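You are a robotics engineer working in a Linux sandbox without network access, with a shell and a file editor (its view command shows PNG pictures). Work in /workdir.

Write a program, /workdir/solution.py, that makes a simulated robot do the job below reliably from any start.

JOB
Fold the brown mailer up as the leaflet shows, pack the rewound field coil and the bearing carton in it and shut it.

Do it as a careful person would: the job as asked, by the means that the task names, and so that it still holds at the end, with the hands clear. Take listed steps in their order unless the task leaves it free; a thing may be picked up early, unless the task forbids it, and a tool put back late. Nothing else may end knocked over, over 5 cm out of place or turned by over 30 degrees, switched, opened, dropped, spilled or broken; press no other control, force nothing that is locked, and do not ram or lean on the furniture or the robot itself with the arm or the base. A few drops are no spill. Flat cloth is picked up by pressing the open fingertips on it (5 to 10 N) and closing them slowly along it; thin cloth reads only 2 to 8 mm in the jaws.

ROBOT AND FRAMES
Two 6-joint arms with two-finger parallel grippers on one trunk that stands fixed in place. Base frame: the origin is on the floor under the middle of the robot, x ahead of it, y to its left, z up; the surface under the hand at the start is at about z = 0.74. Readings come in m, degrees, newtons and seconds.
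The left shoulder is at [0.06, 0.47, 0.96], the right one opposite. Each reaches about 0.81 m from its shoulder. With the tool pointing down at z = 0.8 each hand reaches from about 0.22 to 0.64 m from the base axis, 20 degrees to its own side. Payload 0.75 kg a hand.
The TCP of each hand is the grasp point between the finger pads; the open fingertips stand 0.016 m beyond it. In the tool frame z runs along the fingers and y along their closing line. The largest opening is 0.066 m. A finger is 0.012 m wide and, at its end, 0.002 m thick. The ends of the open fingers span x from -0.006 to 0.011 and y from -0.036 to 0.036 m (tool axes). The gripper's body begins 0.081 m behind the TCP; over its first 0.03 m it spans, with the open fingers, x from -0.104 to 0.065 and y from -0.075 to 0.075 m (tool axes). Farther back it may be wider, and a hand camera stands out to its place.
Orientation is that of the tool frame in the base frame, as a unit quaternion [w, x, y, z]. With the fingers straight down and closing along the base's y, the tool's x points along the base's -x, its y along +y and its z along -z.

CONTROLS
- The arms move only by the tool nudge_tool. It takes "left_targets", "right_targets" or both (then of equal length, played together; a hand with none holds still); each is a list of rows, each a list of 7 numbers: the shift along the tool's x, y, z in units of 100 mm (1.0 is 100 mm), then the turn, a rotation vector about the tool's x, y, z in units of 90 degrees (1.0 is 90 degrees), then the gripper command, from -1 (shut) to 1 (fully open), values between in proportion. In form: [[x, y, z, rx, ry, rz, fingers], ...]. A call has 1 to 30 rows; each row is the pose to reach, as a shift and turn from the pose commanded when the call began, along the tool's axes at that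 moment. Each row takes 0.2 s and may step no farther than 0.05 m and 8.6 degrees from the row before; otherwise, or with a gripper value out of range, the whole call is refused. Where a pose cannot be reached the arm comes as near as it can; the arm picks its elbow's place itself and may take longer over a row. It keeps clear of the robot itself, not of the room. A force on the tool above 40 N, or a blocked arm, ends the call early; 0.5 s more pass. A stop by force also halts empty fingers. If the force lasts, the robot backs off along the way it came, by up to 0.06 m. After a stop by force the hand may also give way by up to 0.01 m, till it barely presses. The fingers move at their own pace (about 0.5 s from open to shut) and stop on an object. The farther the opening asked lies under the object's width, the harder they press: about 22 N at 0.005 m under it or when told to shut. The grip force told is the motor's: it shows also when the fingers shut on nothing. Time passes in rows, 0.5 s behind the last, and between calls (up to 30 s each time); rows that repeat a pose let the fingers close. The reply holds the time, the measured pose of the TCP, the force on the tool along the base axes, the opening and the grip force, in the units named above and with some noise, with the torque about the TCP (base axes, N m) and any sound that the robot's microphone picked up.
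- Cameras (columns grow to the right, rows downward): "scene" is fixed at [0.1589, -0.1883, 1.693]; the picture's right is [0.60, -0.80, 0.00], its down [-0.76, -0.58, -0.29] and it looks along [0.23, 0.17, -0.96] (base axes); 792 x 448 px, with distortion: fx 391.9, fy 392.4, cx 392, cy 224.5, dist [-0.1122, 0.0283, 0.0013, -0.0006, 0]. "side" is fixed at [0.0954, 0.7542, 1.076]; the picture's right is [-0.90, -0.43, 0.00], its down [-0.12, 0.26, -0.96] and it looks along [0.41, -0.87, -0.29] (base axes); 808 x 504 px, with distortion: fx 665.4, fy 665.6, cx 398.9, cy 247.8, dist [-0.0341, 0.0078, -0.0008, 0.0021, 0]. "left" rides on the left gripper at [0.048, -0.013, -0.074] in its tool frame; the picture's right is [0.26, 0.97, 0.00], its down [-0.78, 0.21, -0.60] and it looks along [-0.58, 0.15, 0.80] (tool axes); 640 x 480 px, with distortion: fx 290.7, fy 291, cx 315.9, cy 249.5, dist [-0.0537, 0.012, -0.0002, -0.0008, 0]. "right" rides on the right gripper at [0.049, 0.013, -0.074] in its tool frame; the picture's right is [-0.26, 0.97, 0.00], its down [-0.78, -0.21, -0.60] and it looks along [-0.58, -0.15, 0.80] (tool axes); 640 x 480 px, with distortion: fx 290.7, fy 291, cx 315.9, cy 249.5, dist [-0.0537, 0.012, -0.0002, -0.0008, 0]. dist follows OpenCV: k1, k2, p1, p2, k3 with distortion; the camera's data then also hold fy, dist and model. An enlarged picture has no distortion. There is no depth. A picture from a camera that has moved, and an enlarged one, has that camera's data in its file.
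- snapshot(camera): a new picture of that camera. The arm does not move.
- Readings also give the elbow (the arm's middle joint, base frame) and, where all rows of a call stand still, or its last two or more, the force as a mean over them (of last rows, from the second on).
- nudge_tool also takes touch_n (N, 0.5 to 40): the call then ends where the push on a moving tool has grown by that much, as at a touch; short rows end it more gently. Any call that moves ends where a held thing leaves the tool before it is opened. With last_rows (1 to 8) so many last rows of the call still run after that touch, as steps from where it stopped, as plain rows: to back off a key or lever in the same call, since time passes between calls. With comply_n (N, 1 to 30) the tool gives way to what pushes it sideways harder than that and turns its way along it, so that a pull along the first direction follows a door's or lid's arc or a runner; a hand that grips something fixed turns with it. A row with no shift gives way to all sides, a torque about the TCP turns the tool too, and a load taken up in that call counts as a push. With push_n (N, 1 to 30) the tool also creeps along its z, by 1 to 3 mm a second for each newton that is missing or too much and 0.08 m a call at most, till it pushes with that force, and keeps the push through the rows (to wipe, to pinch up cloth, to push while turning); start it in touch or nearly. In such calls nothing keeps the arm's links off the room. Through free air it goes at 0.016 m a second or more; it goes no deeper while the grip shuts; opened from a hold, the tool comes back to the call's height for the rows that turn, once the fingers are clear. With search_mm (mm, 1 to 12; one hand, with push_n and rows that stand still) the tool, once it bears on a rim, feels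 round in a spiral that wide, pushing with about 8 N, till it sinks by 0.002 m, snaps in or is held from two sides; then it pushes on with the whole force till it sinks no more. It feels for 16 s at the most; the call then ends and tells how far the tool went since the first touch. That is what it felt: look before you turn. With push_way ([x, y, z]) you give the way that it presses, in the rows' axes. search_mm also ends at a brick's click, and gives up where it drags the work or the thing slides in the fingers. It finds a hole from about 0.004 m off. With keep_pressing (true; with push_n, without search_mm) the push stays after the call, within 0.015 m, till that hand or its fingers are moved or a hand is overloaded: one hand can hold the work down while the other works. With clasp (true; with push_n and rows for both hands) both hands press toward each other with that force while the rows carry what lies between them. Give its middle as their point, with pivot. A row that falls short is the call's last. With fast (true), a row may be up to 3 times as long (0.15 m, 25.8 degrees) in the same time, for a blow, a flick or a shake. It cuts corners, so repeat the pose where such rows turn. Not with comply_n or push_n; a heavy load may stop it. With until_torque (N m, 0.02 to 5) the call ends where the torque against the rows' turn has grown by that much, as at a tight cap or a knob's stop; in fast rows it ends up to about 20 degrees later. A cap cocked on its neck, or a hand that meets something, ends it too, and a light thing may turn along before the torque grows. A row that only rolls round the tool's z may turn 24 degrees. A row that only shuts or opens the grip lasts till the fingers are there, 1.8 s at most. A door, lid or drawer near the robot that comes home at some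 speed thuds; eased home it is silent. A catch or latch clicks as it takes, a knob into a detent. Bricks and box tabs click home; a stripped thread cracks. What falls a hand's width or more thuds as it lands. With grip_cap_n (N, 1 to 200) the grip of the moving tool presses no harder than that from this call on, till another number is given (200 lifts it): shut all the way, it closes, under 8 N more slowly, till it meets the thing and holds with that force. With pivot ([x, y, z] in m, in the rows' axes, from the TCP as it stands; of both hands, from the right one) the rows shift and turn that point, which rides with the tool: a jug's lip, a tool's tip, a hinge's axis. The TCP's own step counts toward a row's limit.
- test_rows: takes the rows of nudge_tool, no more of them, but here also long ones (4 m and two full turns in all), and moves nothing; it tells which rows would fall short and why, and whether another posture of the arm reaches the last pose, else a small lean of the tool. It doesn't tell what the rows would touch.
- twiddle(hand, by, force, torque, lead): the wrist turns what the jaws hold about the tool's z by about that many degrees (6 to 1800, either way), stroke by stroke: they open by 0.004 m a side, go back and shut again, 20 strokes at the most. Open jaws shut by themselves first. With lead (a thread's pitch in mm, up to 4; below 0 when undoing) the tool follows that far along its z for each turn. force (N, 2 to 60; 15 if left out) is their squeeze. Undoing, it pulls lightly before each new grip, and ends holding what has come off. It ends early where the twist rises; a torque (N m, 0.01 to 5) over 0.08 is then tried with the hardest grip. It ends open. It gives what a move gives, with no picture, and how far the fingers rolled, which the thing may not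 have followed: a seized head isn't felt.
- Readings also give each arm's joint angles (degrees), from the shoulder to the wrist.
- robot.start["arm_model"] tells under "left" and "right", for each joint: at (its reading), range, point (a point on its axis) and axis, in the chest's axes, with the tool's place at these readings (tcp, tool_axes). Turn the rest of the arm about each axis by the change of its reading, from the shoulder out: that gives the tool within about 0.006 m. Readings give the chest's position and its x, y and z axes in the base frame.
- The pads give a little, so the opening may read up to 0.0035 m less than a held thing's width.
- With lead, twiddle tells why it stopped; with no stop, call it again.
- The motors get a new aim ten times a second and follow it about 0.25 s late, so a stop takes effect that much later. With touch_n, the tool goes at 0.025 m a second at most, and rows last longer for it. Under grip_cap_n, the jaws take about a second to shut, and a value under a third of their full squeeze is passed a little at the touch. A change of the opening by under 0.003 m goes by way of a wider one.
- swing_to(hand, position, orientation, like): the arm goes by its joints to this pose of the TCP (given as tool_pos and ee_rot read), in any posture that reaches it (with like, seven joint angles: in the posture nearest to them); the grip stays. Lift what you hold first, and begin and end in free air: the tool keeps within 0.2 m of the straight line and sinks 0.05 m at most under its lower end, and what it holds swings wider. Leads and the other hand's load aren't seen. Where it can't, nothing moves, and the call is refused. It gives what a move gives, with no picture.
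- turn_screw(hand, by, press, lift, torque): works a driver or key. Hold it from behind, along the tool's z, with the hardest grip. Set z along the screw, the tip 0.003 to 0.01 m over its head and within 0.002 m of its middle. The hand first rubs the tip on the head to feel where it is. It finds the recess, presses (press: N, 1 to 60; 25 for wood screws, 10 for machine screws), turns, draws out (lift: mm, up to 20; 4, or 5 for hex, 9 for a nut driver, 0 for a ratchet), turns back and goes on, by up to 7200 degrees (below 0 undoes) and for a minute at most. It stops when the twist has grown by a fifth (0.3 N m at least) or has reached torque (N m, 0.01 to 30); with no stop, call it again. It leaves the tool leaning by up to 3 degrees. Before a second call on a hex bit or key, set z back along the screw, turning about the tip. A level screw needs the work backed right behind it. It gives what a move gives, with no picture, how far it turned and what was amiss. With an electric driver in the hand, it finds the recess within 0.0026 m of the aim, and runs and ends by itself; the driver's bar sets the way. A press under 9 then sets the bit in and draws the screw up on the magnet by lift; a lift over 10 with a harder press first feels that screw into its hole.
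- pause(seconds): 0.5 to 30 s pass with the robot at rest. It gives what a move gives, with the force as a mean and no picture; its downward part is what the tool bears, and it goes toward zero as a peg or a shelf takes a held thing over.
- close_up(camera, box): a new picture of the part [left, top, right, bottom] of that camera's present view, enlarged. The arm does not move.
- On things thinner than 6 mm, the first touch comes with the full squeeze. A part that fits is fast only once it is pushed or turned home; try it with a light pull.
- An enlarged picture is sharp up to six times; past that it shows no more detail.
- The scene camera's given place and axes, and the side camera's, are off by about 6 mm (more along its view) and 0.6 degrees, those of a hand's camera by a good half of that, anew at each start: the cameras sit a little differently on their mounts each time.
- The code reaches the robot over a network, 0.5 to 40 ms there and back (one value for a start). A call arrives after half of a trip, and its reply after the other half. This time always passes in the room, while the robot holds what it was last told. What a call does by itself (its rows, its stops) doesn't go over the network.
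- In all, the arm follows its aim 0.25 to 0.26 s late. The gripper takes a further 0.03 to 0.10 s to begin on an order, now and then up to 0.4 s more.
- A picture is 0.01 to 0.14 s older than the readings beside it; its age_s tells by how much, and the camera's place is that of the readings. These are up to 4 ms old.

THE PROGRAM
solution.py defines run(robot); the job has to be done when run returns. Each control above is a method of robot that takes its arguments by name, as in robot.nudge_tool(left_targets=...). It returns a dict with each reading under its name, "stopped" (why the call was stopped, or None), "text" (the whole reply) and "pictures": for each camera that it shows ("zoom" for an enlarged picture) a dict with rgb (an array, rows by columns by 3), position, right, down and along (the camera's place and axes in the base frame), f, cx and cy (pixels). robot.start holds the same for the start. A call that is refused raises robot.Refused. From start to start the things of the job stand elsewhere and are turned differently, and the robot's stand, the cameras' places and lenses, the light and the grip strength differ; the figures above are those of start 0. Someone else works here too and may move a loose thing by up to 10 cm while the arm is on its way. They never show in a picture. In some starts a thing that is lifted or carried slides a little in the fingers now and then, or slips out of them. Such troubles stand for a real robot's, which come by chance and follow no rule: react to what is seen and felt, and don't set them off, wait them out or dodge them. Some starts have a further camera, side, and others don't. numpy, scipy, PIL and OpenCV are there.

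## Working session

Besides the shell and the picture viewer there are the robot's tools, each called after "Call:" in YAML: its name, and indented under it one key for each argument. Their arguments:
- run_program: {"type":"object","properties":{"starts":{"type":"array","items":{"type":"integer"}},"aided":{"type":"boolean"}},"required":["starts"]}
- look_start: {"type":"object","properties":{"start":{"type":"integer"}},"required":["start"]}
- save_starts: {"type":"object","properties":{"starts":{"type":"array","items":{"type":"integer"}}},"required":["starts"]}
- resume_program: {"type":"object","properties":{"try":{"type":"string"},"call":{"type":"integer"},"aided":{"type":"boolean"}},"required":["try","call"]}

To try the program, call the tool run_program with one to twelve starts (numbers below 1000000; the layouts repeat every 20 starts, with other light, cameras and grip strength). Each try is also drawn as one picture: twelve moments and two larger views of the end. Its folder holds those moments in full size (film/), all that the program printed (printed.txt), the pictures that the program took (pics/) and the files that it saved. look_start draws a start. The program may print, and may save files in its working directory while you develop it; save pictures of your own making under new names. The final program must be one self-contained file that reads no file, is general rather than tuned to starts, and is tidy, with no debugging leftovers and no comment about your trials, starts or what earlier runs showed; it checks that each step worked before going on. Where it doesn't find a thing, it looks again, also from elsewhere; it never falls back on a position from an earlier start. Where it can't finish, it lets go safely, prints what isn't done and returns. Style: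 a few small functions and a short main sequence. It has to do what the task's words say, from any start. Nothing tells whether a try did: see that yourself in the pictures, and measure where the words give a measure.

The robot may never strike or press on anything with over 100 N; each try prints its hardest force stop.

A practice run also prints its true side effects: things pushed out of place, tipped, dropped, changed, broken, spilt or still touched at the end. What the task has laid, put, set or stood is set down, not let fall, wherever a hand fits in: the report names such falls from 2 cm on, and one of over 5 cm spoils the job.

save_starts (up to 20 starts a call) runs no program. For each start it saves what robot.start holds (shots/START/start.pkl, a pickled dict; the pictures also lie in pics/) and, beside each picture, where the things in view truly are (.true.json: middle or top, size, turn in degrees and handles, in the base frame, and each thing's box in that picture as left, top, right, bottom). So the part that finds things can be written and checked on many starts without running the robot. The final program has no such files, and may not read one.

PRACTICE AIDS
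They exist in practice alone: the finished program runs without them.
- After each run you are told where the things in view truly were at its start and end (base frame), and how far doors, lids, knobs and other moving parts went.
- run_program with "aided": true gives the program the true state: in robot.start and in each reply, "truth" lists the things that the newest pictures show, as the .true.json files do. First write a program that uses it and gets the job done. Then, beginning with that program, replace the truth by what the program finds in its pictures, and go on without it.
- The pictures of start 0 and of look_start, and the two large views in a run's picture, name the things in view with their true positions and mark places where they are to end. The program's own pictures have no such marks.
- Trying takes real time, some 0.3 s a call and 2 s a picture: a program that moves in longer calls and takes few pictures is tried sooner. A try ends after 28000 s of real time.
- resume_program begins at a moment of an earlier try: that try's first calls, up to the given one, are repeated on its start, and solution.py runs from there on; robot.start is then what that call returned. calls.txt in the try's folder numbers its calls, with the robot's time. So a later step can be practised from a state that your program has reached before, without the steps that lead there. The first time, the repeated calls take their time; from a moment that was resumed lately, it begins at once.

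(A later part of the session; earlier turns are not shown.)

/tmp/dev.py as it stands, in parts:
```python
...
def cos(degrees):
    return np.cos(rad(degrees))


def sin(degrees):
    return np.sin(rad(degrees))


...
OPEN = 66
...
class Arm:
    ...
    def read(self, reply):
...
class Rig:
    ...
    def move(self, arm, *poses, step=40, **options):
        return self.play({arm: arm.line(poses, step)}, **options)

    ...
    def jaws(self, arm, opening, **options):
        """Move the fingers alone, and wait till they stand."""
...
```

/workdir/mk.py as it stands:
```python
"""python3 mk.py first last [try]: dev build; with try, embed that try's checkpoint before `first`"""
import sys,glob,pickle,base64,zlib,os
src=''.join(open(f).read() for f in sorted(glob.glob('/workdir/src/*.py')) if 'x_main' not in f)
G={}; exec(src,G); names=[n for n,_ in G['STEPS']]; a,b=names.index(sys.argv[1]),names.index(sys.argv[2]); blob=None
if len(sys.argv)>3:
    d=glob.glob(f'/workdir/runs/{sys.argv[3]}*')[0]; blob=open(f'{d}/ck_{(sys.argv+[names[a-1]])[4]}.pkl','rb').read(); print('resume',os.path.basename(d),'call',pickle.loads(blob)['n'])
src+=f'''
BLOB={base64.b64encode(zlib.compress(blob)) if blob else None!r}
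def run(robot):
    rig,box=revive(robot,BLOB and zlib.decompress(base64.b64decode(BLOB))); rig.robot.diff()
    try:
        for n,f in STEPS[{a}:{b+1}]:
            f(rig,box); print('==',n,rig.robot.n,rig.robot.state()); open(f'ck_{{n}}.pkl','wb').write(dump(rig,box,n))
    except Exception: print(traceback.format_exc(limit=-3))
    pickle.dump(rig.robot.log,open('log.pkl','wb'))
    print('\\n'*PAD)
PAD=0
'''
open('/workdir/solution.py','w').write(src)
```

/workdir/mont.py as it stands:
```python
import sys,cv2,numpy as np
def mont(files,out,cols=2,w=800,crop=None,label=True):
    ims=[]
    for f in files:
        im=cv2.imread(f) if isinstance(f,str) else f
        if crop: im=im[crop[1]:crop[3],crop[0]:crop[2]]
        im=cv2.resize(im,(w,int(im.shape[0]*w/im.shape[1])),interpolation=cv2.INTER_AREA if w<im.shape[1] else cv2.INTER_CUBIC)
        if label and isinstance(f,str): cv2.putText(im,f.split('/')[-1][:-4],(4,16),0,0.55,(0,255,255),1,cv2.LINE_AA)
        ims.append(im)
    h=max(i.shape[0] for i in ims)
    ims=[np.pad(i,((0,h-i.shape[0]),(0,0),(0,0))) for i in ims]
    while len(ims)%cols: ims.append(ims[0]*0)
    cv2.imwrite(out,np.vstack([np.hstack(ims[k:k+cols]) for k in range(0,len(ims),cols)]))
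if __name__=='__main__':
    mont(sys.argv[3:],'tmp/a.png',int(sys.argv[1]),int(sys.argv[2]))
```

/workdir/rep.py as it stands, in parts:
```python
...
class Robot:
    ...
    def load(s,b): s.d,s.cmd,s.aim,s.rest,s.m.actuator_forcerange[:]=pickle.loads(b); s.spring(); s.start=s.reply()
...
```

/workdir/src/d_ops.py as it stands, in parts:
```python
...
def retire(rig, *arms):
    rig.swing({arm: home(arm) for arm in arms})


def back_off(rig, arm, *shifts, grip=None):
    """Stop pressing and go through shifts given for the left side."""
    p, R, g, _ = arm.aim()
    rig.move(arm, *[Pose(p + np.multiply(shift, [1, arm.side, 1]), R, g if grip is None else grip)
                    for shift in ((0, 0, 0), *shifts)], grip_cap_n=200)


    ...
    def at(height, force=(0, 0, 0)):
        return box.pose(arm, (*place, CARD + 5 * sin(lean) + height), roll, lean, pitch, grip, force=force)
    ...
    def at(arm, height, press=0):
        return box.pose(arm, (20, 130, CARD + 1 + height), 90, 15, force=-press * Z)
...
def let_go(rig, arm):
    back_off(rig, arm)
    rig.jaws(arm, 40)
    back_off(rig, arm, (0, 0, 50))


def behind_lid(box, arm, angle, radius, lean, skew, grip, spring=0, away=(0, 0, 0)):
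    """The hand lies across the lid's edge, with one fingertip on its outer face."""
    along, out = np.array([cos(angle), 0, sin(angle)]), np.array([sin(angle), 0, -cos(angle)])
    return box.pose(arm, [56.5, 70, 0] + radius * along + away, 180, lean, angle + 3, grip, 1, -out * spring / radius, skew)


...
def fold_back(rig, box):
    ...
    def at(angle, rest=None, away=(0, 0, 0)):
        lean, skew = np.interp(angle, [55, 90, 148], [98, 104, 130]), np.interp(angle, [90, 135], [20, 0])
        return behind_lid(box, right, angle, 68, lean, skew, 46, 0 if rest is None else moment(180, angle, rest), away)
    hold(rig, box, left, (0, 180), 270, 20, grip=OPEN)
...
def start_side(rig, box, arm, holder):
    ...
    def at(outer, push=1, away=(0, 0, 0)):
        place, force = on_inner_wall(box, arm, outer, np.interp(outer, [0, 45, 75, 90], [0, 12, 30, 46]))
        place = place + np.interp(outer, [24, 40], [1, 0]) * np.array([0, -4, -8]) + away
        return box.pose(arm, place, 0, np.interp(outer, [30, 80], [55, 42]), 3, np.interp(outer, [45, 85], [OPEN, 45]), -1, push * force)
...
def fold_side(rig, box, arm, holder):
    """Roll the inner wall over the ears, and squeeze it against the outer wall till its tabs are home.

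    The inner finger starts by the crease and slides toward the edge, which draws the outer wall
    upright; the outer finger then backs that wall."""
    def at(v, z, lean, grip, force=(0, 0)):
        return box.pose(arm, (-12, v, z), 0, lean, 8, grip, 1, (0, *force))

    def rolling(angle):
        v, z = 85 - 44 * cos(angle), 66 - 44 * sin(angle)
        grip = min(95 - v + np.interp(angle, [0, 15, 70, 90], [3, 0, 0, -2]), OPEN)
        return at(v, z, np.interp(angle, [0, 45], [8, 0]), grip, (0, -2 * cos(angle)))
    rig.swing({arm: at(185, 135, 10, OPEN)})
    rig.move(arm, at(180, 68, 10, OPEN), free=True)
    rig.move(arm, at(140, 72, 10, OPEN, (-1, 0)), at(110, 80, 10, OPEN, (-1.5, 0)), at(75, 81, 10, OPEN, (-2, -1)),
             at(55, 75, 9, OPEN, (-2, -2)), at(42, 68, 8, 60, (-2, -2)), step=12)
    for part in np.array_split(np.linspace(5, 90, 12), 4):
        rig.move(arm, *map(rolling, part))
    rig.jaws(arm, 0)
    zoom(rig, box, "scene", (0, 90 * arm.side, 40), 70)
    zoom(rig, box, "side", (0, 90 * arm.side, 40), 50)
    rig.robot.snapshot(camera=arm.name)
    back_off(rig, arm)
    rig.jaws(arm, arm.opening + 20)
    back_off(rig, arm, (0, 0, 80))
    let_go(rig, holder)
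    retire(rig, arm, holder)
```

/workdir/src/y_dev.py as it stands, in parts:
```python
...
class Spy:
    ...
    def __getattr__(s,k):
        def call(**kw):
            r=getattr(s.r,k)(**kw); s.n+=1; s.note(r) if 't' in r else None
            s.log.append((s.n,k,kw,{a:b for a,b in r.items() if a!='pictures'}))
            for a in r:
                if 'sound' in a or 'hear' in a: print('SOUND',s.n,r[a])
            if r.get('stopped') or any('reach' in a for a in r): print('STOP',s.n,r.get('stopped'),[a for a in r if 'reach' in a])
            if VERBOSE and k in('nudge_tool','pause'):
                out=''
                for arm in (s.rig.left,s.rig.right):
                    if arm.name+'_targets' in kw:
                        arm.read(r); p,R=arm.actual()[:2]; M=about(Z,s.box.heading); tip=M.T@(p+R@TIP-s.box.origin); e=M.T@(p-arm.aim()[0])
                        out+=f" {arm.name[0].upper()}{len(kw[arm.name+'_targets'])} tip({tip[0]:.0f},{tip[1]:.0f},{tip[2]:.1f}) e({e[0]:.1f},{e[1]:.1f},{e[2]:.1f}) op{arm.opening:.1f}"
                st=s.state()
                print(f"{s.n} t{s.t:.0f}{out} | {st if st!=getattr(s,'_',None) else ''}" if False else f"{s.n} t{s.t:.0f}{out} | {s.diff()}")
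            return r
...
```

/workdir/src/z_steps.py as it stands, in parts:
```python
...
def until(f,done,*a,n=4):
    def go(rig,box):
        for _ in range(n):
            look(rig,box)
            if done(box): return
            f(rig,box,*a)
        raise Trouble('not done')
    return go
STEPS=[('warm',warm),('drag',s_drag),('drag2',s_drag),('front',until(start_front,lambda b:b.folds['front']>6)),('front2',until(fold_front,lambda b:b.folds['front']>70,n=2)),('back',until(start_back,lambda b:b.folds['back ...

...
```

```bash
cd /workdir && python3 - <<'E'
s=open('src/d_ops.py').read()
s=s.replace("return behind_lid(box, right, angle, 68, lean, skew, 46,","return behind_lid(box, right, angle, np.interp(angle, [65, 130], [86, 68]), lean, skew, 46,")
s=s.replace('''    def rolling(angle):
        v, z = 85 - 44 * cos(angle), 66 - 44 * sin(angle)
''','''    def rolling(angle):
        radius = np.interp(angle, [0, 70], [24, 46])
        v, z = 85.5 - radius * cos(angle), 67 - radius * sin(angle)
''')
s=s.replace('''             at(55, 75, 9, OPEN, (-2, -2)), at(42, 68, 8, 60, (-2, -2)), step=12)''','''             at(66, 74, 9, 50, (-2, -2)), step=12)''')
s=s.replace("grip = min(95 - v + np.interp(angle, [0, 15, 70, 90], [3, 0, 0, -2]), OPEN)","grip = 95 - v + np.interp(angle, [0, 15, 70, 90], [4, 2, 1, -2])")
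s=s.replace("[0, 12, 30, 46]","[0, 12, 30, 42]")
open('src/d_ops.py','w').write(s)
s=open('src/z_steps.py').read()
s=s.replace("until(fold_back,lambda b:b.folds['back']>75,n=2)","until(fold_back,lambda b:b.folds['back']>84,n=3)")
open('src/z_steps.py','w').write(s)
E
python3 sim.py curlL sideL "set={'front':82,'back':88,'ear':89}" y=40 tag="'b'" | tail -22;  python3 mk.py back2 sideL 029 back
```

```text
17 t31 L6 tip(-16,67,122.2) e(-2.6,-0.9,-0.7) op52.2 | F=87 B=84 lo=62 lt=39 li=33 at=(340,32,1,h-4,t0)
18 t32 L6 tip(-14,21,84.1) e(-1.1,0.7,-1.1) op45.0 | lo=86 lt=53 li=44 ro=1 at=(339,33,1,h-3,t0)
19 t35 L11 tip(-14,205,184.7) e(-0.2,-0.1,-0.2) op66.0 | lo=40 lt=24 li=19 ro=0 at=(337,34,1,h-3,t0)
== curlL 26s q4>1 F=87 B=84 lfe=89 lbe=89 lo=40 lt=24 li=19 rfe=89 rbe=89 at=(337,34,1,h-3,t0) 
    front / R-f1 22.2; front / R-f-1 13.5; front r / R-f-1 11.0; front r / R-f1 8.0; L inner / L-f-1 1.3
20 t40 L20 tip(-12,217,129.3) e(-0.4,-0.4,0.0) op66.0 | ro=1 at=(336,35,1,h-3,t0)
21 t41 L3 tip(-11,212,62.3) e(-0.1,-0.1,0.0) op66.0 | B=85 at=(335,35,1,h-3,t0)
22 t44 L12 tip(-13,89,69.5) e(-1.9,-1.2,-0.6) op49.9 | lfe=90 lbe=90 lo=90 lt=48 li=37 ro=0 at=(334,36,1,h-3,t0)
23 t45 L3 tip(-12,77,55.3) e(-0.7,0.4,0.4) op40.3 | F=89 lo=88 lt=62 li=52 at=(335,34,1,h-3,t0)
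24 t46 L3 tip(-11,76,43.0) e(1.2,-1.3,2.0) op38.4 | F=91 B=86 lfe=89 lbe=89 lo=86 lt=65 li=70 at=(336,30,0,h-3,t0)
25 t47 L3 tip(-10,78,28.8) e(1.8,-3.3,3.1) op28.4 | lfe=90 lo=88 lt=76 li=80 at=(338,30,0,h-2,t0)
26 t48 L3 tip(-10,88,24.7) e(2.3,-1.2,3.7) op9.0 | B=85 lbe=90 lo=90 li=104 at=(338,32,0,h-3,t0)
27 t49 L2 tip(-7,88,24.7) e(4.4,-0.8,3.7) op8.7 | L=-1 at=(339,31,1,h-3,t0)
29 t50 L1 tip(-6,89,24.7) e(6.2,0.3,3.6) op8.5 | F=90 at=(341,33,1,h-3,t0)
30 t50 L2 tip(-13,89,20.9) e(-0.7,-0.3,-0.1) op28.5 | F=91 L=0 lt=77 li=102 at=(341,31,0,h-3,t0)
31 t52 L4 tip(-12,89,100.8) e(-0.1,0.0,-0.2) op28.5 | at=(341,32,0,h-3,t0)
32 t52 R1 tip(-51,-53,52.6) e(3.2,-1.1,1.6) op2.7 | at=(342,36,1,h-3,t0)
33 t53 R2 tip(-54,-51,51.3) e(-0.0,0.3,0.3) op40.0 | at=(342,36,0,h-3,t0)
34 t54 R3 tip(-55,-52,100.9) e(-0.1,0.0,-0.1) op40.0 | 
35 t60 L26 tip(-1,239,144.7) e(-0.0,0.1,-0.0) op66.0 R26 tip(28,-265,144.7) e(-0.0,-0.0,-0.0) op66.0 | 
== sideL 25s q4>3 F=91 B=85 lfe=90 lbe=90 lo=90 lt=77 li=102 rfe=89 rbe=89 at=(342,36,0,h-3,t0) 
    front / R-f1 20.4; front r / R-f1 10.1; front / R-f-1 19.8; front r / R-f-1 9.9; L inner tab-1 / L-f1 0.3; L inner / L-f1 18.3; L outer / L-f-1 22.6
resume 029_start0 call 77
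```

Call:
resume_program:
  try: "029_start0"
  call: 77
  aided: true

```text
start 0: the program ran to its end; ended at 396 s after 115 calls; force stops 0; side effects: none; picture: runs/033_start0/film.png
truly, at the start (base frame, m): brown mailer middle [0.349, 0.038, 0.741], turned -70.0 degrees; rewound field coil middle [0.471, -0.202, 0.748], turned -18.0 degrees; brown mailer inside top [0.353, 0.039, 0.743], turned -70.0 degrees; bearing carton middle [0.356, -0.248, 0.748], turned -115.0 degrees; brown mailer right inner wall middle [0.417, -0.144, 0.741], turned to 0.0 degrees (shut 90.0, open 0.0); brown mailer right wall top middle [0.405, -0.112, 0.741], turned to 0.0 degrees (shut 90.0, open 0.0); brown mailer right front ear middle [0.308, -0.1, 0.741], turned to -0.0 degrees (shut 90.0, open 0.0); brown mailer right outer wall middle [0.393, -0.08, 0.741], turned to -0.0 degrees (shut 90.0, open 0.0); brown mailer left outer wall middle [0.306, 0.155, 0.741], turned to -0.0 degrees (shut 90.0, open 0.0); brown mailer left back ear middle [0.391, 0.176, 0.741], turned to 0.0 degrees (shut 90.0, open 0.0); brown mailer left wall top middle [0.294, 0.188, 0.741], turned to 0.0 degrees (shut 90.0, open 0.0); brown mailer back wall middle [0.432, 0.068, 0.741], turned to -0.0 degrees (shut 90.0, open 0.0); brown mailer left front ear middle [0.228, 0.115, 0.741], turned to -0.0 degrees (shut 90.0, open 0.0); brown mailer front wall middle [0.267, 0.007, 0.741], turned to 0.0 degrees (shut 90.0, open 0.0); brown mailer left inner wall middle [0.282, 0.22, 0.741], turned to 0.0 degrees (shut 90.0, open 0.0); brown mailer right back ear middle [0.47, -0.04, 0.741], turned to 0.0 degrees (shut 90.0, open 0.0)
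truly, at the end (base frame, m): brown mailer middle [0.346, 0.038, 0.741], turned -89.0 degrees; rewound field coil middle [0.471, -0.202, 0.748], turned -18.0 degrees; brown mailer inside top [0.35, 0.039, 0.743], turned -89.0 degrees; bearing carton middle [0.356, -0.248, 0.748], turned -115.0 degrees; brown mailer left wall top middle [0.343, 0.171, 0.794], turned to 40.8 degrees (shut 90.0, open 0.0); brown mailer left lid wing middle [0.416, 0.145, 0.859], turned to -0.1 degrees (shut 90.0, open 0.0); brown mailer left inner wall middle [0.343, 0.143, 0.812], turned to 60.7 degrees (shut 90.0, open 0.0); yellow pilot lamp middle [0.37, 0.351, 0.763], turned -90.0 degrees; red link plug middle [0.31, 0.349, 0.762], turned -90.0 degrees; brown mailer right inner wall middle [0.351, -0.156, 0.744], turned to 1.2 degrees (shut 90.0, open 0.0); brown mailer left outer wall middle [0.343, 0.152, 0.766], turned to 51.1 degrees (shut 90.0, open 0.0); brown mailer right lid wing middle [0.421, -0.065, 0.859], turned to -0.5 degrees (shut 90.0, open 0.0); red pilot lamp middle [0.37, 0.395, 0.763], turned -90.0 degrees; blue link plug middle [0.31, 0.395, 0.762], turned -90.0 degrees; brown mailer left back ear middle [0.38, 0.13, 0.775], turned to 88.2 degrees (shut 90.0, open 0.0); brown mailer right wall top middle [0.35, -0.121, 0.742], turned to 1.1 degrees (shut 90.0, open 0.0)
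truly, parts that move: brown mailer right inner wall turns from 90 (shut) to 0 (open) degrees: 0 at the start, 0 to 1.2 on the way, 1.2 at the end; brown mailer right wall top turns from 90 (shut) to 0 (open) degrees: 0 at the start, 0 to 2.2 on the way, 1.1 at the end; brown mailer right front ear turns from 90 (shut) to 0 (open) degrees: -0 at the start, -14.2 to 150.8 on the way, 89.5 at the end; brown mailer right outer wall turns from 90 (shut) to 0 (open) degrees: -0 at the start, -0 to 5.3 on the way, 0.6 at the end; brown mailer left outer wall turns from 90 (shut) to 0 (open) degrees: -0 at the start, -0 to 90.4 on the way, 51.1 at the end; brown mailer left back ear turns from 90 (shut) to 0 (open) degrees: 0 at the start, -18.5 to 148.3 on the way, 88.2 at the end; brown mailer left wall top turns from 90 (shut) to 0 (open) degrees: 0 at the start, -0.5 to 79 on the way, 40.8 at the end; brown mailer back wall turns from 90 (shut) to 0 (open) degrees: -0 at the start, -0 to 144.4 on the way, 82.1 at the end
.1 | 
== square 154 lbe=88 at=(343,40,0,h2,t0)
inferred {'front': 79, 'back': 86, 'right outer': 0}
157 t347 R26 tip(-57,-50,106.3) e(0.0,-0.4,0.2) op50.1 | 
158 t348 R3 tip(-57,-51,51.8) e(-0.2,-0.8,0.8) op50.1 | 
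159 t349 R2 tip(-58,-50,51.7) e(-1.0,-0.2,0.7) op2.8 | F=89 B=83 rbe=88 at=(344,39,1,h2,t0)
160 t350 R2 tip(-58,-50,51.6) e(-1.0,-0.3,0.6) op2.8 | 
161 t355 L19 tip(-15,245,124.6) e(-1.1,-0.8,-0.7) op65.7 | at=(344,39,0,h2,t0)
162 t356 L3 tip(-14,245,80.2) e(-0.6,-0.2,-0.0) op65.7 | 
163 t357 R2 tip(-46,-64,91.0) e(2.0,0.0,-2.9) op2.8 | F=82 ro=5 rt=2 at=(348,35,36,h1,t17)
164 t358 L4 tip(-14,170,75.2) e(-0.5,-0.3,-0.0) op65.7 | B=80 at=(347,36,37,h1,t17)
165 t359 R3 tip(-55,-51,54.6) e(1.1,-1.1,3.5) op2.8 | F=89 lo=16 lt=6 li=5 ro=2 rt=1 at=(347,39,5,h0,t2)
166 t360 R1 tip(-56,-52,53.0) e(0.7,-1.8,2.1) op2.8 | F=88 lo=17 at=(347,38,4,h1,t2)
167 t362 L6 tip(-16,135,121.6) e(-2.3,0.3,1.0) op65.8 | lo=50 at=(345,39,2,h2,t1)
168 t364 L6 tip(-14,69,122.1) e(-0.7,0.5,-0.7) op52.9 | lbe=90 lo=90 lt=5 li=4 ro=1 at=(345,38,0,h2,t0)
169 t366 L6 tip(-10,23,85.3) e(2.8,2.6,0.1) op44.6 | lbe=95 lt=72 li=17
170 t368 L11 tip(-16,205,185.7) e(-2.3,0.8,0.8) op64.5 | B=81 lt=35 li=4 ri=1
== curlL 170 F=88 B=81 L=1 lfe=91 lt=35 li=4 rfe=90 rbe=88 ro=1 rt=1 ri=1 at=(345,38,0,h2,t0)
inferred {'left outer': 47}
173 t373 L18 tip(-11,217,130.3) e(0.2,-0.1,1.0) op64.5 | 
174 t374 L3 tip(-11,211,62.6) e(0.2,-1.0,0.2) op64.5 | lo=46
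175 t377 L12 tip(-11,91,70.2) e(0.1,0.6,0.0) op49.5 | lbe=90 lo=90 lt=61 li=18
176 t378 L3 tip(-10,78,55.2) e(1.8,0.9,0.4) op40.3 | F=89 B=82 lt=67 li=47
177 t380 L3 tip(-11,77,41.4) e(0.9,-0.4,0.5) op38.3 | lt=72 li=61
178 t381 L3 tip(-10,81,28.0) e(2.2,-0.6,2.4) op27.0 | B=83 lt=79 li=77
179 t382 L3 tip(-8,89,25.9) e(3.6,0.2,4.9) op8.8 | lfe=90 lt=68 li=112 at=(345,37,0,h2,t0)
180 t383 L2 tip(-8,89,25.8) e(3.6,0.1,4.8) op8.7 | 
186 t384 L1 tip(-8,89,25.7) e(3.6,0.1,4.7) op8.7 | 
187 t385 L2 tip(-11,89,22.0) e(0.9,-0.4,1.0) op28.7 | lbe=89 lo=89 lt=66 li=101
188 t387 L4 tip(-12,89,97.9) e(0.1,-0.5,-3.1) op28.6 | B=82 lbe=88 lo=51 lt=41 li=61 at=(345,37,1,h2,t0)
189 t388 R1 tip(-56,-48,51.3) e(2.0,-0.9,0.3) op2.8 | F=90 at=(346,38,1,h1,t0)
190 t390 R2 tip(-56,-48,51.3) e(1.9,-0.8,0.3) op39.6 | F=88 at=(346,38,0,h1,t0)
191 t391 R3 tip(-58,-47,98.7) e(0.5,0.7,-2.2) op39.6 | 
192 t396 L26 tip(11,236,144.8) e(-1.8,1.5,0.1) op66.1 R26 tip(-3,-270,145.2) e(0.4,-0.0,0.5) op65.7 | 
== sideL 192 lbe=88 lo=51 lt=41 li=61 rt=1 ri=1 at=(346,38,0,h1,t0)
```

```bash
cd /workdir && head -24 runs/033_start0/printed.txt | cut -c1-130; grep -n "B=" runs/033_start0/printed.txt | sed -n 6,30p | cut -c1-130; python3 - <<'E'
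s=open('src/d_ops.py').read()
s=s.replace('''    for part in np.array_split(np.linspace(5, 90, 12), 4):
        rig.move(arm, *map(rolling, part))
    rig.jaws(arm, 0)
''','''    for part in np.array_split(np.linspace(5, 78, 10), 3):
        rig.move(arm, *map(rolling, part))
    rig.move(arm, rolling(84), rolling(90)._replace(grip=0), grip_cap_n=4)
    rig.jaws(arm, 0)
    rig.move(arm, at(85.5 - 10, 16, 0, 0, (0, -8))._replace(place=rolling(90).place - 4 * Z))
    rig.move(arm, at(85.5 - 10, 16, 0, 0, (0, -12))._replace(place=rolling(90).place - 8 * Z))
''')
open('src/d_ops.py','w').write(s)
E
python3 mk.py sideL sideL 033
```

```text
inferred {'front': 81, 'back': 56, 'right outer': 0}
80 t146 L27 tip(-0,180,93.5) e(-0.4,0.1,-1.2) op65.8 | at=(352,41,0,h5,t0)
81 t148 L4 tip(-1,181,11.1) e(-0.5,0.8,-0.7) op65.8 | 
82 t149 L3 tip(-1,182,5.2) e(-1.1,1.8,0.6) op65.8 | lt=0 li=0 at=(352,41,1,h5,t0)
83 t150 L1 tip(-1,182,5.2) e(-1.0,1.8,0.6) op65.8 | 
84 t156 R30 tip(124,-166,134.2) e(-0.8,-0.2,-1.8) op45.7 | rw=1
85 t157 R3 tip(100,-183,125.1) e(-0.9,-0.3,-0.5) op45.7 | 
86 t159 R6 tip(99,-71,77.2) e(0.3,2.0,0.2) op45.7 | B=56 L=1
87 t161 R6 tip(53,-76,79.6) e(-2.1,-1.5,-5.3) op45.6 | B=76
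88 t163 R5 tip(16,-80,66.1) e(-5.8,-2.2,-4.1) op45.7 | B=101 rfe=-14 at=(348,40,1,h4,t0)
89 t164 R5 tip(-11,-83,39.4) e(-11.7,-1.1,-6.1) op46.2 | B=132
90 t166 R5 tip(-7,-88,27.2) e(3.2,-3.4,6.6) op47.2 | B=140 lbe=-6 rbe=-6 at=(347,40,0,h4,t0)
91 t178 | B=144 lbe=-18 rbe=-18 at=(346,39,1,h3,t0)
92 t182 R17 tip(52,-177,97.0) e(1.0,-1.8,-2.2) op45.5 | lbe=-7 rbe=-7
93 t184 L4 tip(-0,182,94.2) e(-0.3,1.7,-0.5) op65.9 | 
94 t190 L30 tip(6,216,129.4) e(-1.3,1.3,-0.5) op65.9 R30 tip(-27,-274,145.9) e(-0.2,0.1,1.2) op65.6 | 
95 t192 L7 tip(15,231,143.7) e(-1.6,1.9,-1.0) op65.9 R7 tip(-28,-274,145.9) e(-0.5,0.0,1.2) op65.6 | 
inferred {'front': 82, 'back': 85, 'right outer': 0}
== back2 97 lfe=-14 lbe=-7 lw=1 rw=1 at=(346,39,1,h3,t0)
inferred {'front': 82, 'back': 85, 'right outer': 0}
100 t196 R15 tip(-14,-25,99.9) e(0.5,-0.3,0.6) op0.2 | F=83 B=85
101 t197 R4 tip(-15,-26,11.3) e(-0.0,-0.6,0.0) op0.2 | 
102 t199 R3 tip(-17,-25,5.1) e(-1.5,-0.4,0.8) op0.2 | at=(346,39,0,h3,t0)
103 t199 R1 tip(-17,-25,4.9) e(-1.6,-0.5,0.6) op0.2 | 
13:91 t178 | B=144 lbe=-18 rbe=-18 at=(346,39,1,h3,t0)
21:100 t196 R15 tip(-14,-25,99.9) e(0.5,-0.3,0.6) op0.2 | F=83 B=85
27:106 t208 L7 tip(37,126,41.4) e(3.7,2.8,-0.9) op0.0 | B=94 lbe=30
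28:107 t210 L7 tip(19,86,40.6) e(2.2,-1.3,2.1) op0.0 | B=92 lbe=104 at=(345,39,0,h3,t0)
29:108 t212 L6 tip(36,59,30.3) e(4.1,1.2,0.5) op0.0 | B=79 lbe=147
30:109 t222 | B=78 lbe=148
31:110 t224 L9 tip(22,160,68.5) e(1.3,-2.2,0.6) op0.0 | B=77 lbe=88
49:128 t268 R7 tip(32,-124,40.3) e(1.3,-2.3,-2.1) op0.0 | B=92 rbe=36
51:130 t272 R6 tip(35,-58,30.7) e(3.1,-0.8,0.9) op0.0 | B=79 rbe=148
52:131 t283 | B=78 rbe=149
58:137 t294 R6 tip(-38,-54,30.1) e(-5.5,3.4,0.3) op0.0 | F=77 B=77 rfe=149 rw=0
60:139 t306 R9 tip(-19,-161,67.0) e(1.7,0.5,-0.8) op0.0 | B=76 rfe=90
71:150 t329 R5 tip(23,-74,82.4) e(4.8,-5.0,-0.9) op47.0 | B=92 L=9 at=(343,40,1,h2,t0)
73:152 t334 R6 tip(54,-171,104.0) e(1.6,-1.6,-2.7) op46.1 | B=85 L=1 at=(343,40,0,h2,t0)
80:159 t349 R2 tip(-58,-50,51.7) e(-1.0,-0.2,0.7) op2.8 | F=89 B=83 rbe=88 at=(344,39,1,h2,t0)
85:164 t358 L4 tip(-14,170,75.2) e(-0.5,-0.3,-0.0) op65.7 | B=80 at=(347,36,37,h1,t17)
91:170 t368 L11 tip(-16,205,185.7) e(-2.3,0.8,0.8) op64.5 | B=81 lt=35 li=4 ri=1
92:== curlL 170 F=88 B=81 L=1 lfe=91 lt=35 li=4 rfe=90 rbe=88 ro=1 rt=1 ri=1 at=(345,38,0,h2,t0)
97:176 t378 L3 tip(-10,78,55.2) e(1.8,0.9,0.4) op40.3 | F=89 B=82 lt=67 li=47
99:178 t381 L3 tip(-10,81,28.0) e(2.2,-0.6,2.4) op27.0 | B=83 lt=79 li=77
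104:188 t387 L4 tip(-12,89,97.9) e(0.1,-0.5,-3.1) op28.6 | B=82 lbe=88 lo=51 lt=41 li=61 at=(345,37,1,h2,t0)
resume 033_start0 call 170
```

Call:
resume_program:
  try: "033_start0"
  call: 170
  aided: true

```text
start 0: the program ran to its end; ended at 399 s after 24 calls; force stops 0; side effects: none; picture: runs/034_start0/film.png
truly, at the start (base frame, m): brown mailer middle [0.349, 0.038, 0.741], turned -70.0 degrees; rewound field coil middle [0.471, -0.202, 0.748], turned -18.0 degrees; brown mailer inside top [0.353, 0.039, 0.743], turned -70.0 degrees; bearing carton middle [0.356, -0.248, 0.748], turned -115.0 degrees; brown mailer right inner wall middle [0.417, -0.144, 0.741], turned to 0.0 degrees (shut 90.0, open 0.0); brown mailer right wall top middle [0.405, -0.112, 0.741], turned to 0.0 degrees (shut 90.0, open 0.0); brown mailer right front ear middle [0.308, -0.1, 0.741], turned to -0.0 degrees (shut 90.0, open 0.0); brown mailer right outer wall middle [0.393, -0.08, 0.741], turned to -0.0 degrees (shut 90.0, open 0.0); brown mailer left outer wall middle [0.306, 0.155, 0.741], turned to -0.0 degrees (shut 90.0, open 0.0); brown mailer left back ear middle [0.391, 0.176, 0.741], turned to 0.0 degrees (shut 90.0, open 0.0); brown mailer left wall top middle [0.294, 0.188, 0.741], turned to 0.0 degrees (shut 90.0, open 0.0); brown mailer back wall middle [0.432, 0.068, 0.741], turned to -0.0 degrees (shut 90.0, open 0.0); brown mailer left front ear middle [0.228, 0.115, 0.741], turned to -0.0 degrees (shut 90.0, open 0.0); brown mailer front wall middle [0.267, 0.007, 0.741], turned to 0.0 degrees (shut 90.0, open 0.0); brown mailer left inner wall middle [0.282, 0.22, 0.741], turned to 0.0 degrees (shut 90.0, open 0.0);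 brown mailer right back ear middle [0.47, -0.04, 0.741], turned to 0.0 degrees (shut 90.0, open 0.0)
truly, at the end (base frame, m): brown mailer middle [0.345, 0.039, 0.741], turned -88.0 degrees; rewound field coil middle [0.471, -0.202, 0.748], turned -18.0 degrees; brown mailer inside top [0.349, 0.039, 0.743], turned -88.0 degrees; bearing carton middle [0.356, -0.248, 0.748], turned -115.0 degrees; brown mailer left lid wing middle [0.41, 0.146, 0.859], turned to -0.4 degrees (shut 90.0, open 0.0); yellow pilot lamp middle [0.37, 0.351, 0.763], turned -90.0 degrees; red link plug middle [0.31, 0.349, 0.762], turned -90.0 degrees; brown mailer left wall top middle [0.342, 0.129, 0.805], turned to 76.0 degrees (shut 90.0, open 0.0); brown mailer right inner wall middle [0.35, -0.155, 0.744], turned to 1.2 degrees (shut 90.0, open 0.0); brown mailer right lid wing middle [0.416, -0.065, 0.859], turned to -0.0 degrees (shut 90.0, open 0.0); red pilot lamp middle [0.37, 0.395, 0.763], turned -90.0 degrees; blue link plug middle [0.31, 0.395, 0.762], turned -90.0 degrees; brown mailer left outer wall middle [0.342, 0.132, 0.773], turned to 89.7 degrees (shut 90.0, open 0.0); brown mailer left back ear middle [0.377, 0.13, 0.774], turned to 89.5 degrees (shut 90.0, open 0.0); brown mailer left inner wall middle [0.342, 0.125, 0.775], turned to 103.1 degrees (shut 90.0, open 0.0); brown mailer right wall top middle [0.349, -0.121, 0.742], turned to 1.1 degrees (shut 90.0, open 0.0)
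truly, parts that move: brown mailer right inner wall turns from 90 (shut) to 0 (open) degrees: 0 at the start, 0 to 1.2 on the way, 1.2 at the end; brown mailer right wall top turns from 90 (shut) to 0 (open) degrees: 0 at the start, 0 to 2.1 on the way, 1.1 at the end; brown mailer right front ear turns from 90 (shut) to 0 (open) degrees: -0 at the start, -14.2 to 150.3 on the way, 89.2 at the end; brown mailer right outer wall turns from 90 (shut) to 0 (open) degrees: -0 at the start, -0 to 5 on the way, 0.7 at the end; brown mailer left outer wall turns from 90 (shut) to 0 (open) degrees: -0 at the start, -0 to 90.4 on the way, 89.7 at the end; brown mailer left back ear turns from 90 (shut) to 0 (open) degrees: 0 at the start, -18 to 149.1 on the way, 89.5 at the end; brown mailer left wall top turns from 90 (shut) to 0 (open) degrees: 0 at the start, -0.5 to 89.8 on the way, 76 at the end; brown mailer back wall turns from 90 (shut) to 0 (open) degrees: -0 at the start, -0 to 144.1 on the way, 84.1 at the end
inferred {'left outer': 47}
173 t372 L18 tip(-11,218,129.7) e(-0.1,0.5,0.4) op63.8 | F=89 B=80 lt=34 li=6 rfe=89 rbe=89 at=(344,39,0,h2,t0)
174 t373 L3 tip(-11,212,62.7) e(0.4,-0.7,0.3) op63.8 | lo=46
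175 t376 L12 tip(-12,90,70.3) e(-0.7,-0.2,0.2) op49.2 | B=81 lbe=91 lo=90 lt=60 li=20
176 t378 L4 tip(-10,77,50.0) e(1.4,0.2,0.2) op40.1 | B=82 lo=89 lt=80 li=40
177 t380 L3 tip(-11,80,33.9) e(1.4,1.1,-0.2) op35.4 | B=84 lfe=92 lbe=89 lo=88 lt=86 li=58
178 t381 L3 tip(-9,85,27.4) e(3.0,-0.8,5.4) op21.0 | lbe=92 lo=90 lt=88 li=74 at=(345,38,0,h2,t0)
179 t382 L2 tip(-9,85,25.2) e(3.0,-3.8,4.1) op21.3 | lfe=89 lbe=89 lo=89 lt=90
180 t383 L2 tip(-9,85,25.3) e(3.0,-3.8,4.2) op21.3 | 
181 t384 L1 tip(-11,85,18.4) e(0.9,-4.4,1.4) op22.7 | at=(344,38,0,h2,t0)
182 t386 L1 tip(-14,84,10.8) e(-1.6,-5.5,-2.2) op25.0 | lt=89 li=75 at=(344,39,0,h2,t0)
188 t387 L1 tip(-13,91,10.4) e(-1.2,1.4,-2.5) op8.6 | lbe=90 lo=90 lt=71 li=109 at=(345,38,1,h2,t0)
189 t388 L2 tip(-12,92,10.6) e(-0.3,2.2,-2.4) op28.5 | lt=76 li=104
190 t389 L3 tip(-12,89,93.6) e(-0.4,0.0,0.6) op28.5 | li=103
191 t390 R1 tip(-58,-48,52.4) e(0.4,-0.8,1.4) op2.4 | at=(345,39,0,h2,t0)
192 t392 R2 tip(-58,-48,52.4) e(0.4,-0.7,1.4) op39.8 | 
193 t393 R3 tip(-58,-48,99.0) e(-0.0,-0.6,-2.0) op39.8 | 
194 t399 L26 tip(13,235,144.3) e(-0.5,0.4,-0.4) op65.8 R26 tip(-4,-270,145.8) e(0.1,0.5,1.1) op65.8 | 
== sideL 194 lbe=90 lo=90 lt=76 li=103 rt=1 ri=1 at=(345,39,0,h2,t0)
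```

```bash
cd /workdir
python3 - <<'E'
import pickle
L=pickle.load(open('/workdir/runs/034_start0/log.pkl','rb'))
print(set(k for l in L for k in l[3]))
for n,k,kw,r in L:
    if n in (188,189,190): print(n,r['text'][-300:],'\n')
print([t for t in L[-1][3]['truth'] if 'wall top' in t['name']][0])
E
python3 mont.py 2 640 $(ls runs/034_start0/pics/*zoom*.png | tail -2) $(ls runs/034_start0/film/*.png | tail -2)
```

```text
{'7.91 times; it has an f, cx and cy of its own', 'right_opening', 't', 'right_elbow', 'left_elbow', 'right_contact_force', "right joints allow a turn about the tool's z of", 'right_ee_rot', 'left_mean force', 'left_contact_force', 'left_torque', 'stopped', 'truth', 'right_joint angles', 'text', 'left_grip_force', 'right_torque', "left joints allow a turn about the tool's z of", 'chest position', 'left_ee_rot', 'left_opening', 'right_mean force', '5.49 times; it has an f, cx and cy of its own', 'taken', 'left_tool_pos', 'right_grip_force', 'chest axes', 'left_joint angles', 'right_tool_pos'}
188 right_grip_force: 21.6
right_joint angles: [58.0, 31.5, 0.0, 99.6, 25.8, 31.0, 127.2]
right_elbow: [0.1703, -0.2954, 1.1847]
left joints allow a turn about the tool's z of: [60.0, -290.0]
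chest position: [-0.0002, 0.0001, 0.9599]
chest axes: [[1.0, 0.0, 0.0001], [0.0, 1.0, 0.0], [-0.0001, 0.0, 1.0]] 

189 right_grip_force: 22.1
right_joint angles: [58.0, 31.5, 0.0, 99.5, 25.8, 31.0, 127.2]
right_elbow: [0.1703, -0.2954, 1.1847]
left joints allow a turn about the tool's z of: [60.0, -290.0]
chest position: [-0.0002, 0.0001, 0.9599]
chest axes: [[1.0, 0.0, 0.0001], [0.0, 1.0, 0.0], [-0.0001, 0.0, 1.0]] 

190 right_grip_force: 22.0
right_joint angles: [58.0, 31.5, 0.0, 99.5, 25.8, 31.0, 127.2]
right_elbow: [0.1703, -0.2954, 1.1847]
left joints allow a turn about the tool's z of: [60.0, -290.0]
chest position: [-0.0002, 0.0001, 0.9599]
chest axes: [[1.0, 0.0, 0.0001], [0.0, 1.0, 0.0], [-0.0001, 0.0, 1.0]] 

{'name': 'brown mailer left wall top', 'centre': [0.342, 0.129, 0.805], 'moves': 'turns', 'axis': [1.0, 0.03, 0.0], 'pivot': [0.342, 0.132, 0.805], 'now': 76.0, 'shut_open': [90.0, 0.0]}
```

View /workdir/tmp/a.png

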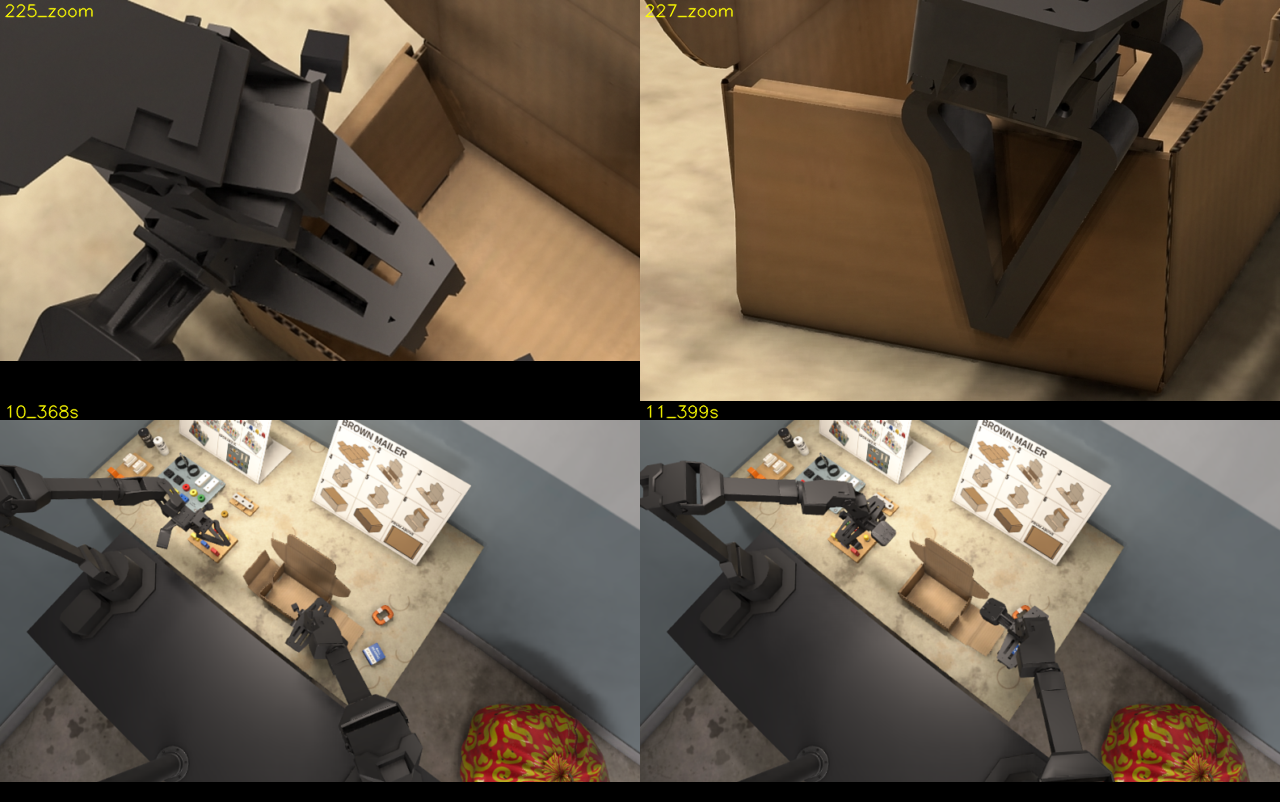

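```bash
cd /workdir && python3 - <<'E'
s=open('src/d_ops.py').read()
a=s.index("    rig.move(arm, rolling(84), rolling(90)._replace"); b=s.index("    let_go(rig, holder)\n    retire(rig, arm, holder)")
s=s[:a]+'''    rig.move(arm, at(76, 18, 0, 24))
    rig.move(arm, at(80, 17, 0, 18), at(85.5, 17, 0, 9))
    rig.move(arm, at(90, 17, 0, 0))
    rig.jaws(arm, 0)
    rig.jaws(arm, 0, grip_cap_n=5)
    rig.move(arm, at(90, 14, 0, 0, (0, -6)))
    rig.move(arm, at(90, 11, 0, 0, (0, -10)))
    back_off(rig, arm, grip=30)
    rig.jaws(arm, 30)
    back_off(rig, arm, (0, 0, 80))
    rig.move(arm, at(88, 76, 0, 0), free=True)
    rig.move(arm, at(88, 67, 0, 0, (0, -5)))
    rig.move(arm, at(88, 66, 0, 0, (0, -12)))
    rig.move(arm, at(88, 65, 0, 0, (0, -18)))
    back_off(rig, arm, (0, 0, 40))
'''+s[b:]
open('src/d_ops.py','w').write(s)
s=open('src/y_dev.py').read()
s=s.replace("""            for a in r:
                if 'sound' in a or 'hear' in a: print('SOUND',s.n,r[a])
""","""            for a in r.get('text','').split('\\n'):
                if any(w in a for w in('sound','hear','click','thud','microph')): print('SOUND',s.n,a)
""")
open('src/y_dev.py','w').write(s)
E
python3 mk.py sideL sideR 033
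```

```text
resume 033_start0 call 170
```

Call:
resume_program:
  try: "033_start0"
  call: 170
  aided: true

```text
start 0: the program ran to its end; ended at 469 s after 71 calls; force stops 0; side effects: none; picture: runs/035_start0/film.png
truly, at the start (base frame, m): brown mailer middle [0.349, 0.038, 0.741], turned -70.0 degrees; rewound field coil middle [0.471, -0.202, 0.748], turned -18.0 degrees; brown mailer inside top [0.353, 0.039, 0.743], turned -70.0 degrees; bearing carton middle [0.356, -0.248, 0.748], turned -115.0 degrees; brown mailer right inner wall middle [0.417, -0.144, 0.741], turned to 0.0 degrees (shut 90.0, open 0.0); brown mailer right wall top middle [0.405, -0.112, 0.741], turned to 0.0 degrees (shut 90.0, open 0.0); brown mailer right front ear middle [0.308, -0.1, 0.741], turned to -0.0 degrees (shut 90.0, open 0.0); brown mailer right outer wall middle [0.393, -0.08, 0.741], turned to -0.0 degrees (shut 90.0, open 0.0); brown mailer left outer wall middle [0.306, 0.155, 0.741], turned to -0.0 degrees (shut 90.0, open 0.0); brown mailer left back ear middle [0.391, 0.176, 0.741], turned to 0.0 degrees (shut 90.0, open 0.0); brown mailer left wall top middle [0.294, 0.188, 0.741], turned to 0.0 degrees (shut 90.0, open 0.0); brown mailer back wall middle [0.432, 0.068, 0.741], turned to -0.0 degrees (shut 90.0, open 0.0); brown mailer left front ear middle [0.228, 0.115, 0.741], turned to -0.0 degrees (shut 90.0, open 0.0); brown mailer front wall middle [0.267, 0.007, 0.741], turned to 0.0 degrees (shut 90.0, open 0.0); brown mailer left inner wall middle [0.282, 0.22, 0.741], turned to 0.0 degrees (shut 90.0, open 0.0); brown mailer right back ear middle [0.47, -0.04, 0.741], turned to 0.0 degrees (shut 90.0, open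 0.0)
truly, at the end (base frame, m): brown mailer middle [0.347, 0.039, 0.741], turned -89.0 degrees; rewound field coil middle [0.471, -0.202, 0.748], turned -18.0 degrees; brown mailer inside top [0.351, 0.039, 0.743], turned -89.0 degrees; bearing carton middle [0.356, -0.248, 0.748], turned -115.0 degrees; brown mailer left lid wing middle [0.413, 0.146, 0.859], turned to -0.4 degrees (shut 90.0, open 0.0); yellow pilot lamp middle [0.37, 0.351, 0.763], turned -90.0 degrees; red link plug middle [0.31, 0.349, 0.762], turned -90.0 degrees; brown mailer left wall top middle [0.345, 0.129, 0.805], turned to 83.6 degrees (shut 90.0, open 0.0); brown mailer right wall top middle [0.351, -0.103, 0.785], turned to 50.8 degrees (shut 90.0, open 0.0); brown mailer right inner wall middle [0.35, -0.08, 0.808], turned to 49.7 degrees (shut 90.0, open 0.0); brown mailer right lid wing middle [0.418, -0.065, 0.859], turned to -0.0 degrees (shut 90.0, open 0.0); red pilot lamp middle [0.37, 0.395, 0.763], turned -90.0 degrees; brown mailer left outer wall middle [0.345, 0.132, 0.773], turned to 89.6 degrees (shut 90.0, open 0.0); blue link plug middle [0.31, 0.395, 0.762], turned -90.0 degrees; brown mailer left back ear middle [0.38, 0.13, 0.774], turned to 89.5 degrees (shut 90.0, open 0.0); brown mailer left inner wall middle [0.346, 0.125, 0.774], turned to 95.8 degrees (shut 90.0, open 0.0)
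truly, parts that move: brown mailer right inner wall turns from 90 (shut) to 0 (open) degrees: 0 at the start, 0 to 87.6 on the way, 49.7 at the end; brown mailer right wall top turns from 90 (shut) to 0 (open) degrees: 0 at the start, 0 to 91.3 on the way, 50.8 at the end; brown mailer right front ear turns from 90 (shut) to 0 (open) degrees: -0 at the start, -0 to 90 on the way, 89.3 at the end; brown mailer right outer wall turns from 90 (shut) to 0 (open) degrees: -0 at the start, -0 to 90.4 on the way, 38.9 at the end; brown mailer left outer wall turns from 90 (shut) to 0 (open) degrees: -0 at the start, -0 to 90.4 on the way, 89.6 at the end; brown mailer left back ear turns from 90 (shut) to 0 (open) degrees: 0 at the start, 0 to 92.6 on the way, 89.5 at the end; brown mailer left wall top turns from 90 (shut) to 0 (open) degrees: 0 at the start, 0 to 83.7 on the way, 83.6 at the end; brown mailer back wall turns from 90 (shut) to 0 (open) degrees: -0 at the start, -0 to 84.3 on the way, 84.3 at the end
5 at=(349,41,4,h2,t2)
211 t426 R6 tip(-14,-134,120.3) e(-0.7,0.0,-0.4) op65.7 | ro=50 at=(348,41,3,h1,t1)
212 t428 R6 tip(-14,-68,122.3) e(-1.1,-0.5,-0.7) op52.3 | rfe=90 rbe=90 ro=90 at=(346,41,1,h1,t0)
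213 t430 R6 tip(-10,-22,85.2) e(2.4,-2.4,-0.1) op45.3 | rt=79 ri=10 at=(346,42,1,h1,t0)
214 t433 R11 tip(-12,-203,184.6) e(1.0,1.1,-0.3) op63.5 | rfe=89 ri=2
== curlR 214 F=89 B=84 L=1 lfe=90 lbe=90 lo=90 lt=84 li=96 rfe=89 ri=2 at=(346,42,1,h1,t0)
inferred {'right outer': 61}
217 t437 R18 tip(-11,-218,128.2) e(0.4,-0.6,-1.2) op63.5 | rt=38
218 t438 R3 tip(-11,-211,62.3) e(0.5,1.2,-0.0) op63.5 | rbe=89 ro=46
219 t441 R12 tip(-15,-88,69.8) e(-3.7,2.6,-0.3) op50.3 | rfe=90 rbe=90 ro=90 rt=72 ri=7
220 t442 R4 tip(-12,-76,51.6) e(-0.3,0.9,1.8) op39.7 | rt=89 ri=27
221 t444 R3 tip(-14,-77,35.4) e(-1.6,2.2,1.3) op35.4 | rt=90 ri=50
222 t445 R3 tip(-11,-83,29.6) e(0.8,2.3,7.6) op20.7 | ri=72 at=(347,42,0,h1,t0)
223 t446 R1 tip(-12,-84,22.2) e(-0.0,4.2,4.1) op24.1 | rfe=89 rbe=89 ro=89 rt=91 at=(347,42,1,h1,t0)
224 t447 R2 tip(-12,-84,22.0) e(-0.5,5.4,5.0) op19.1 | rt=84 ri=83 at=(346,42,0,h1,t0)
225 t448 R1 tip(-12,-85,22.0) e(-0.5,5.0,5.0) op18.5 | rt=82 ri=86
226 t449 R2 tip(-12,-85,22.1) e(-0.5,5.0,5.0) op18.4 | rt=81 ri=87
227 t450 R2 tip(-12,-85,22.0) e(-0.5,5.0,4.9) op18.7 | 
228 t451 R1 tip(-14,-84,16.0) e(-1.7,5.3,2.0) op20.1 | 
229 t453 R1 tip(-16,-84,9.7) e(-4.1,5.7,-1.2) op21.0 | ri=88 at=(346,41,0,h0,t0)
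230 t454 R1 tip(-17,-88,7.8) e(-5.0,2.5,-3.2) op30.6 | rt=82 ri=86 at=(346,41,1,h0,t0)
231 t455 R2 tip(-17,-88,8.0) e(-5.0,2.4,-3.0) op30.7 | 
232 t456 R3 tip(-13,-89,87.1) e(-1.2,0.8,-3.9) op30.3 | rbe=88 ro=51 rt=51 ri=50 at=(345,40,1,h-1,t0)
233 t457 R2 tip(-12,-86,75.8) e(-0.4,1.7,-0.2) op0.1 | ro=40 rt=54 ri=54 at=(345,40,1,h0,t0)
234 t458 R1 tip(-13,-90,60.1) e(-0.9,-2.1,-6.9) op0.1 | ro=29 rt=61 ri=61 at=(345,40,1,h-1,t0)
235 t458 R1 tip(-15,-94,56.9) e(-2.3,-5.6,-9.0) op0.1 | ro=25 rt=62 ri=64 at=(344,40,1,h-1,t1)
236 t459 R1 tip(-16,-94,55.5) e(-3.1,-5.7,-9.3) op0.1 | ro=24 rt=64
237 t460 R2 tip(-13,-89,101.6) e(-1.0,-0.7,-3.3) op0.1 | ro=39 rt=51 ri=50 at=(344,39,1,h-1,t1)
238 t461 L1 tip(-56,49,50.4) e(0.7,1.1,-0.5) op2.7 | at=(346,39,1,h1,t0)
239 t462 L2 tip(-56,48,50.4) e(1.4,0.3,-0.6) op39.6 | at=(347,39,0,h1,t0)
240 t463 L3 tip(-58,49,100.6) e(-0.6,1.3,-0.4) op39.6 | 
241 t469 L26 tip(7,231,144.2) e(0.1,0.3,-0.5) op65.4 R26 tip(1,-274,146.0) e(0.1,0.0,1.3) op65.5 | 
== sideR 241 lbe=90 lo=90 lt=84 li=96 rt=51 ri=50 at=(347,39,0,h1,t0)
```

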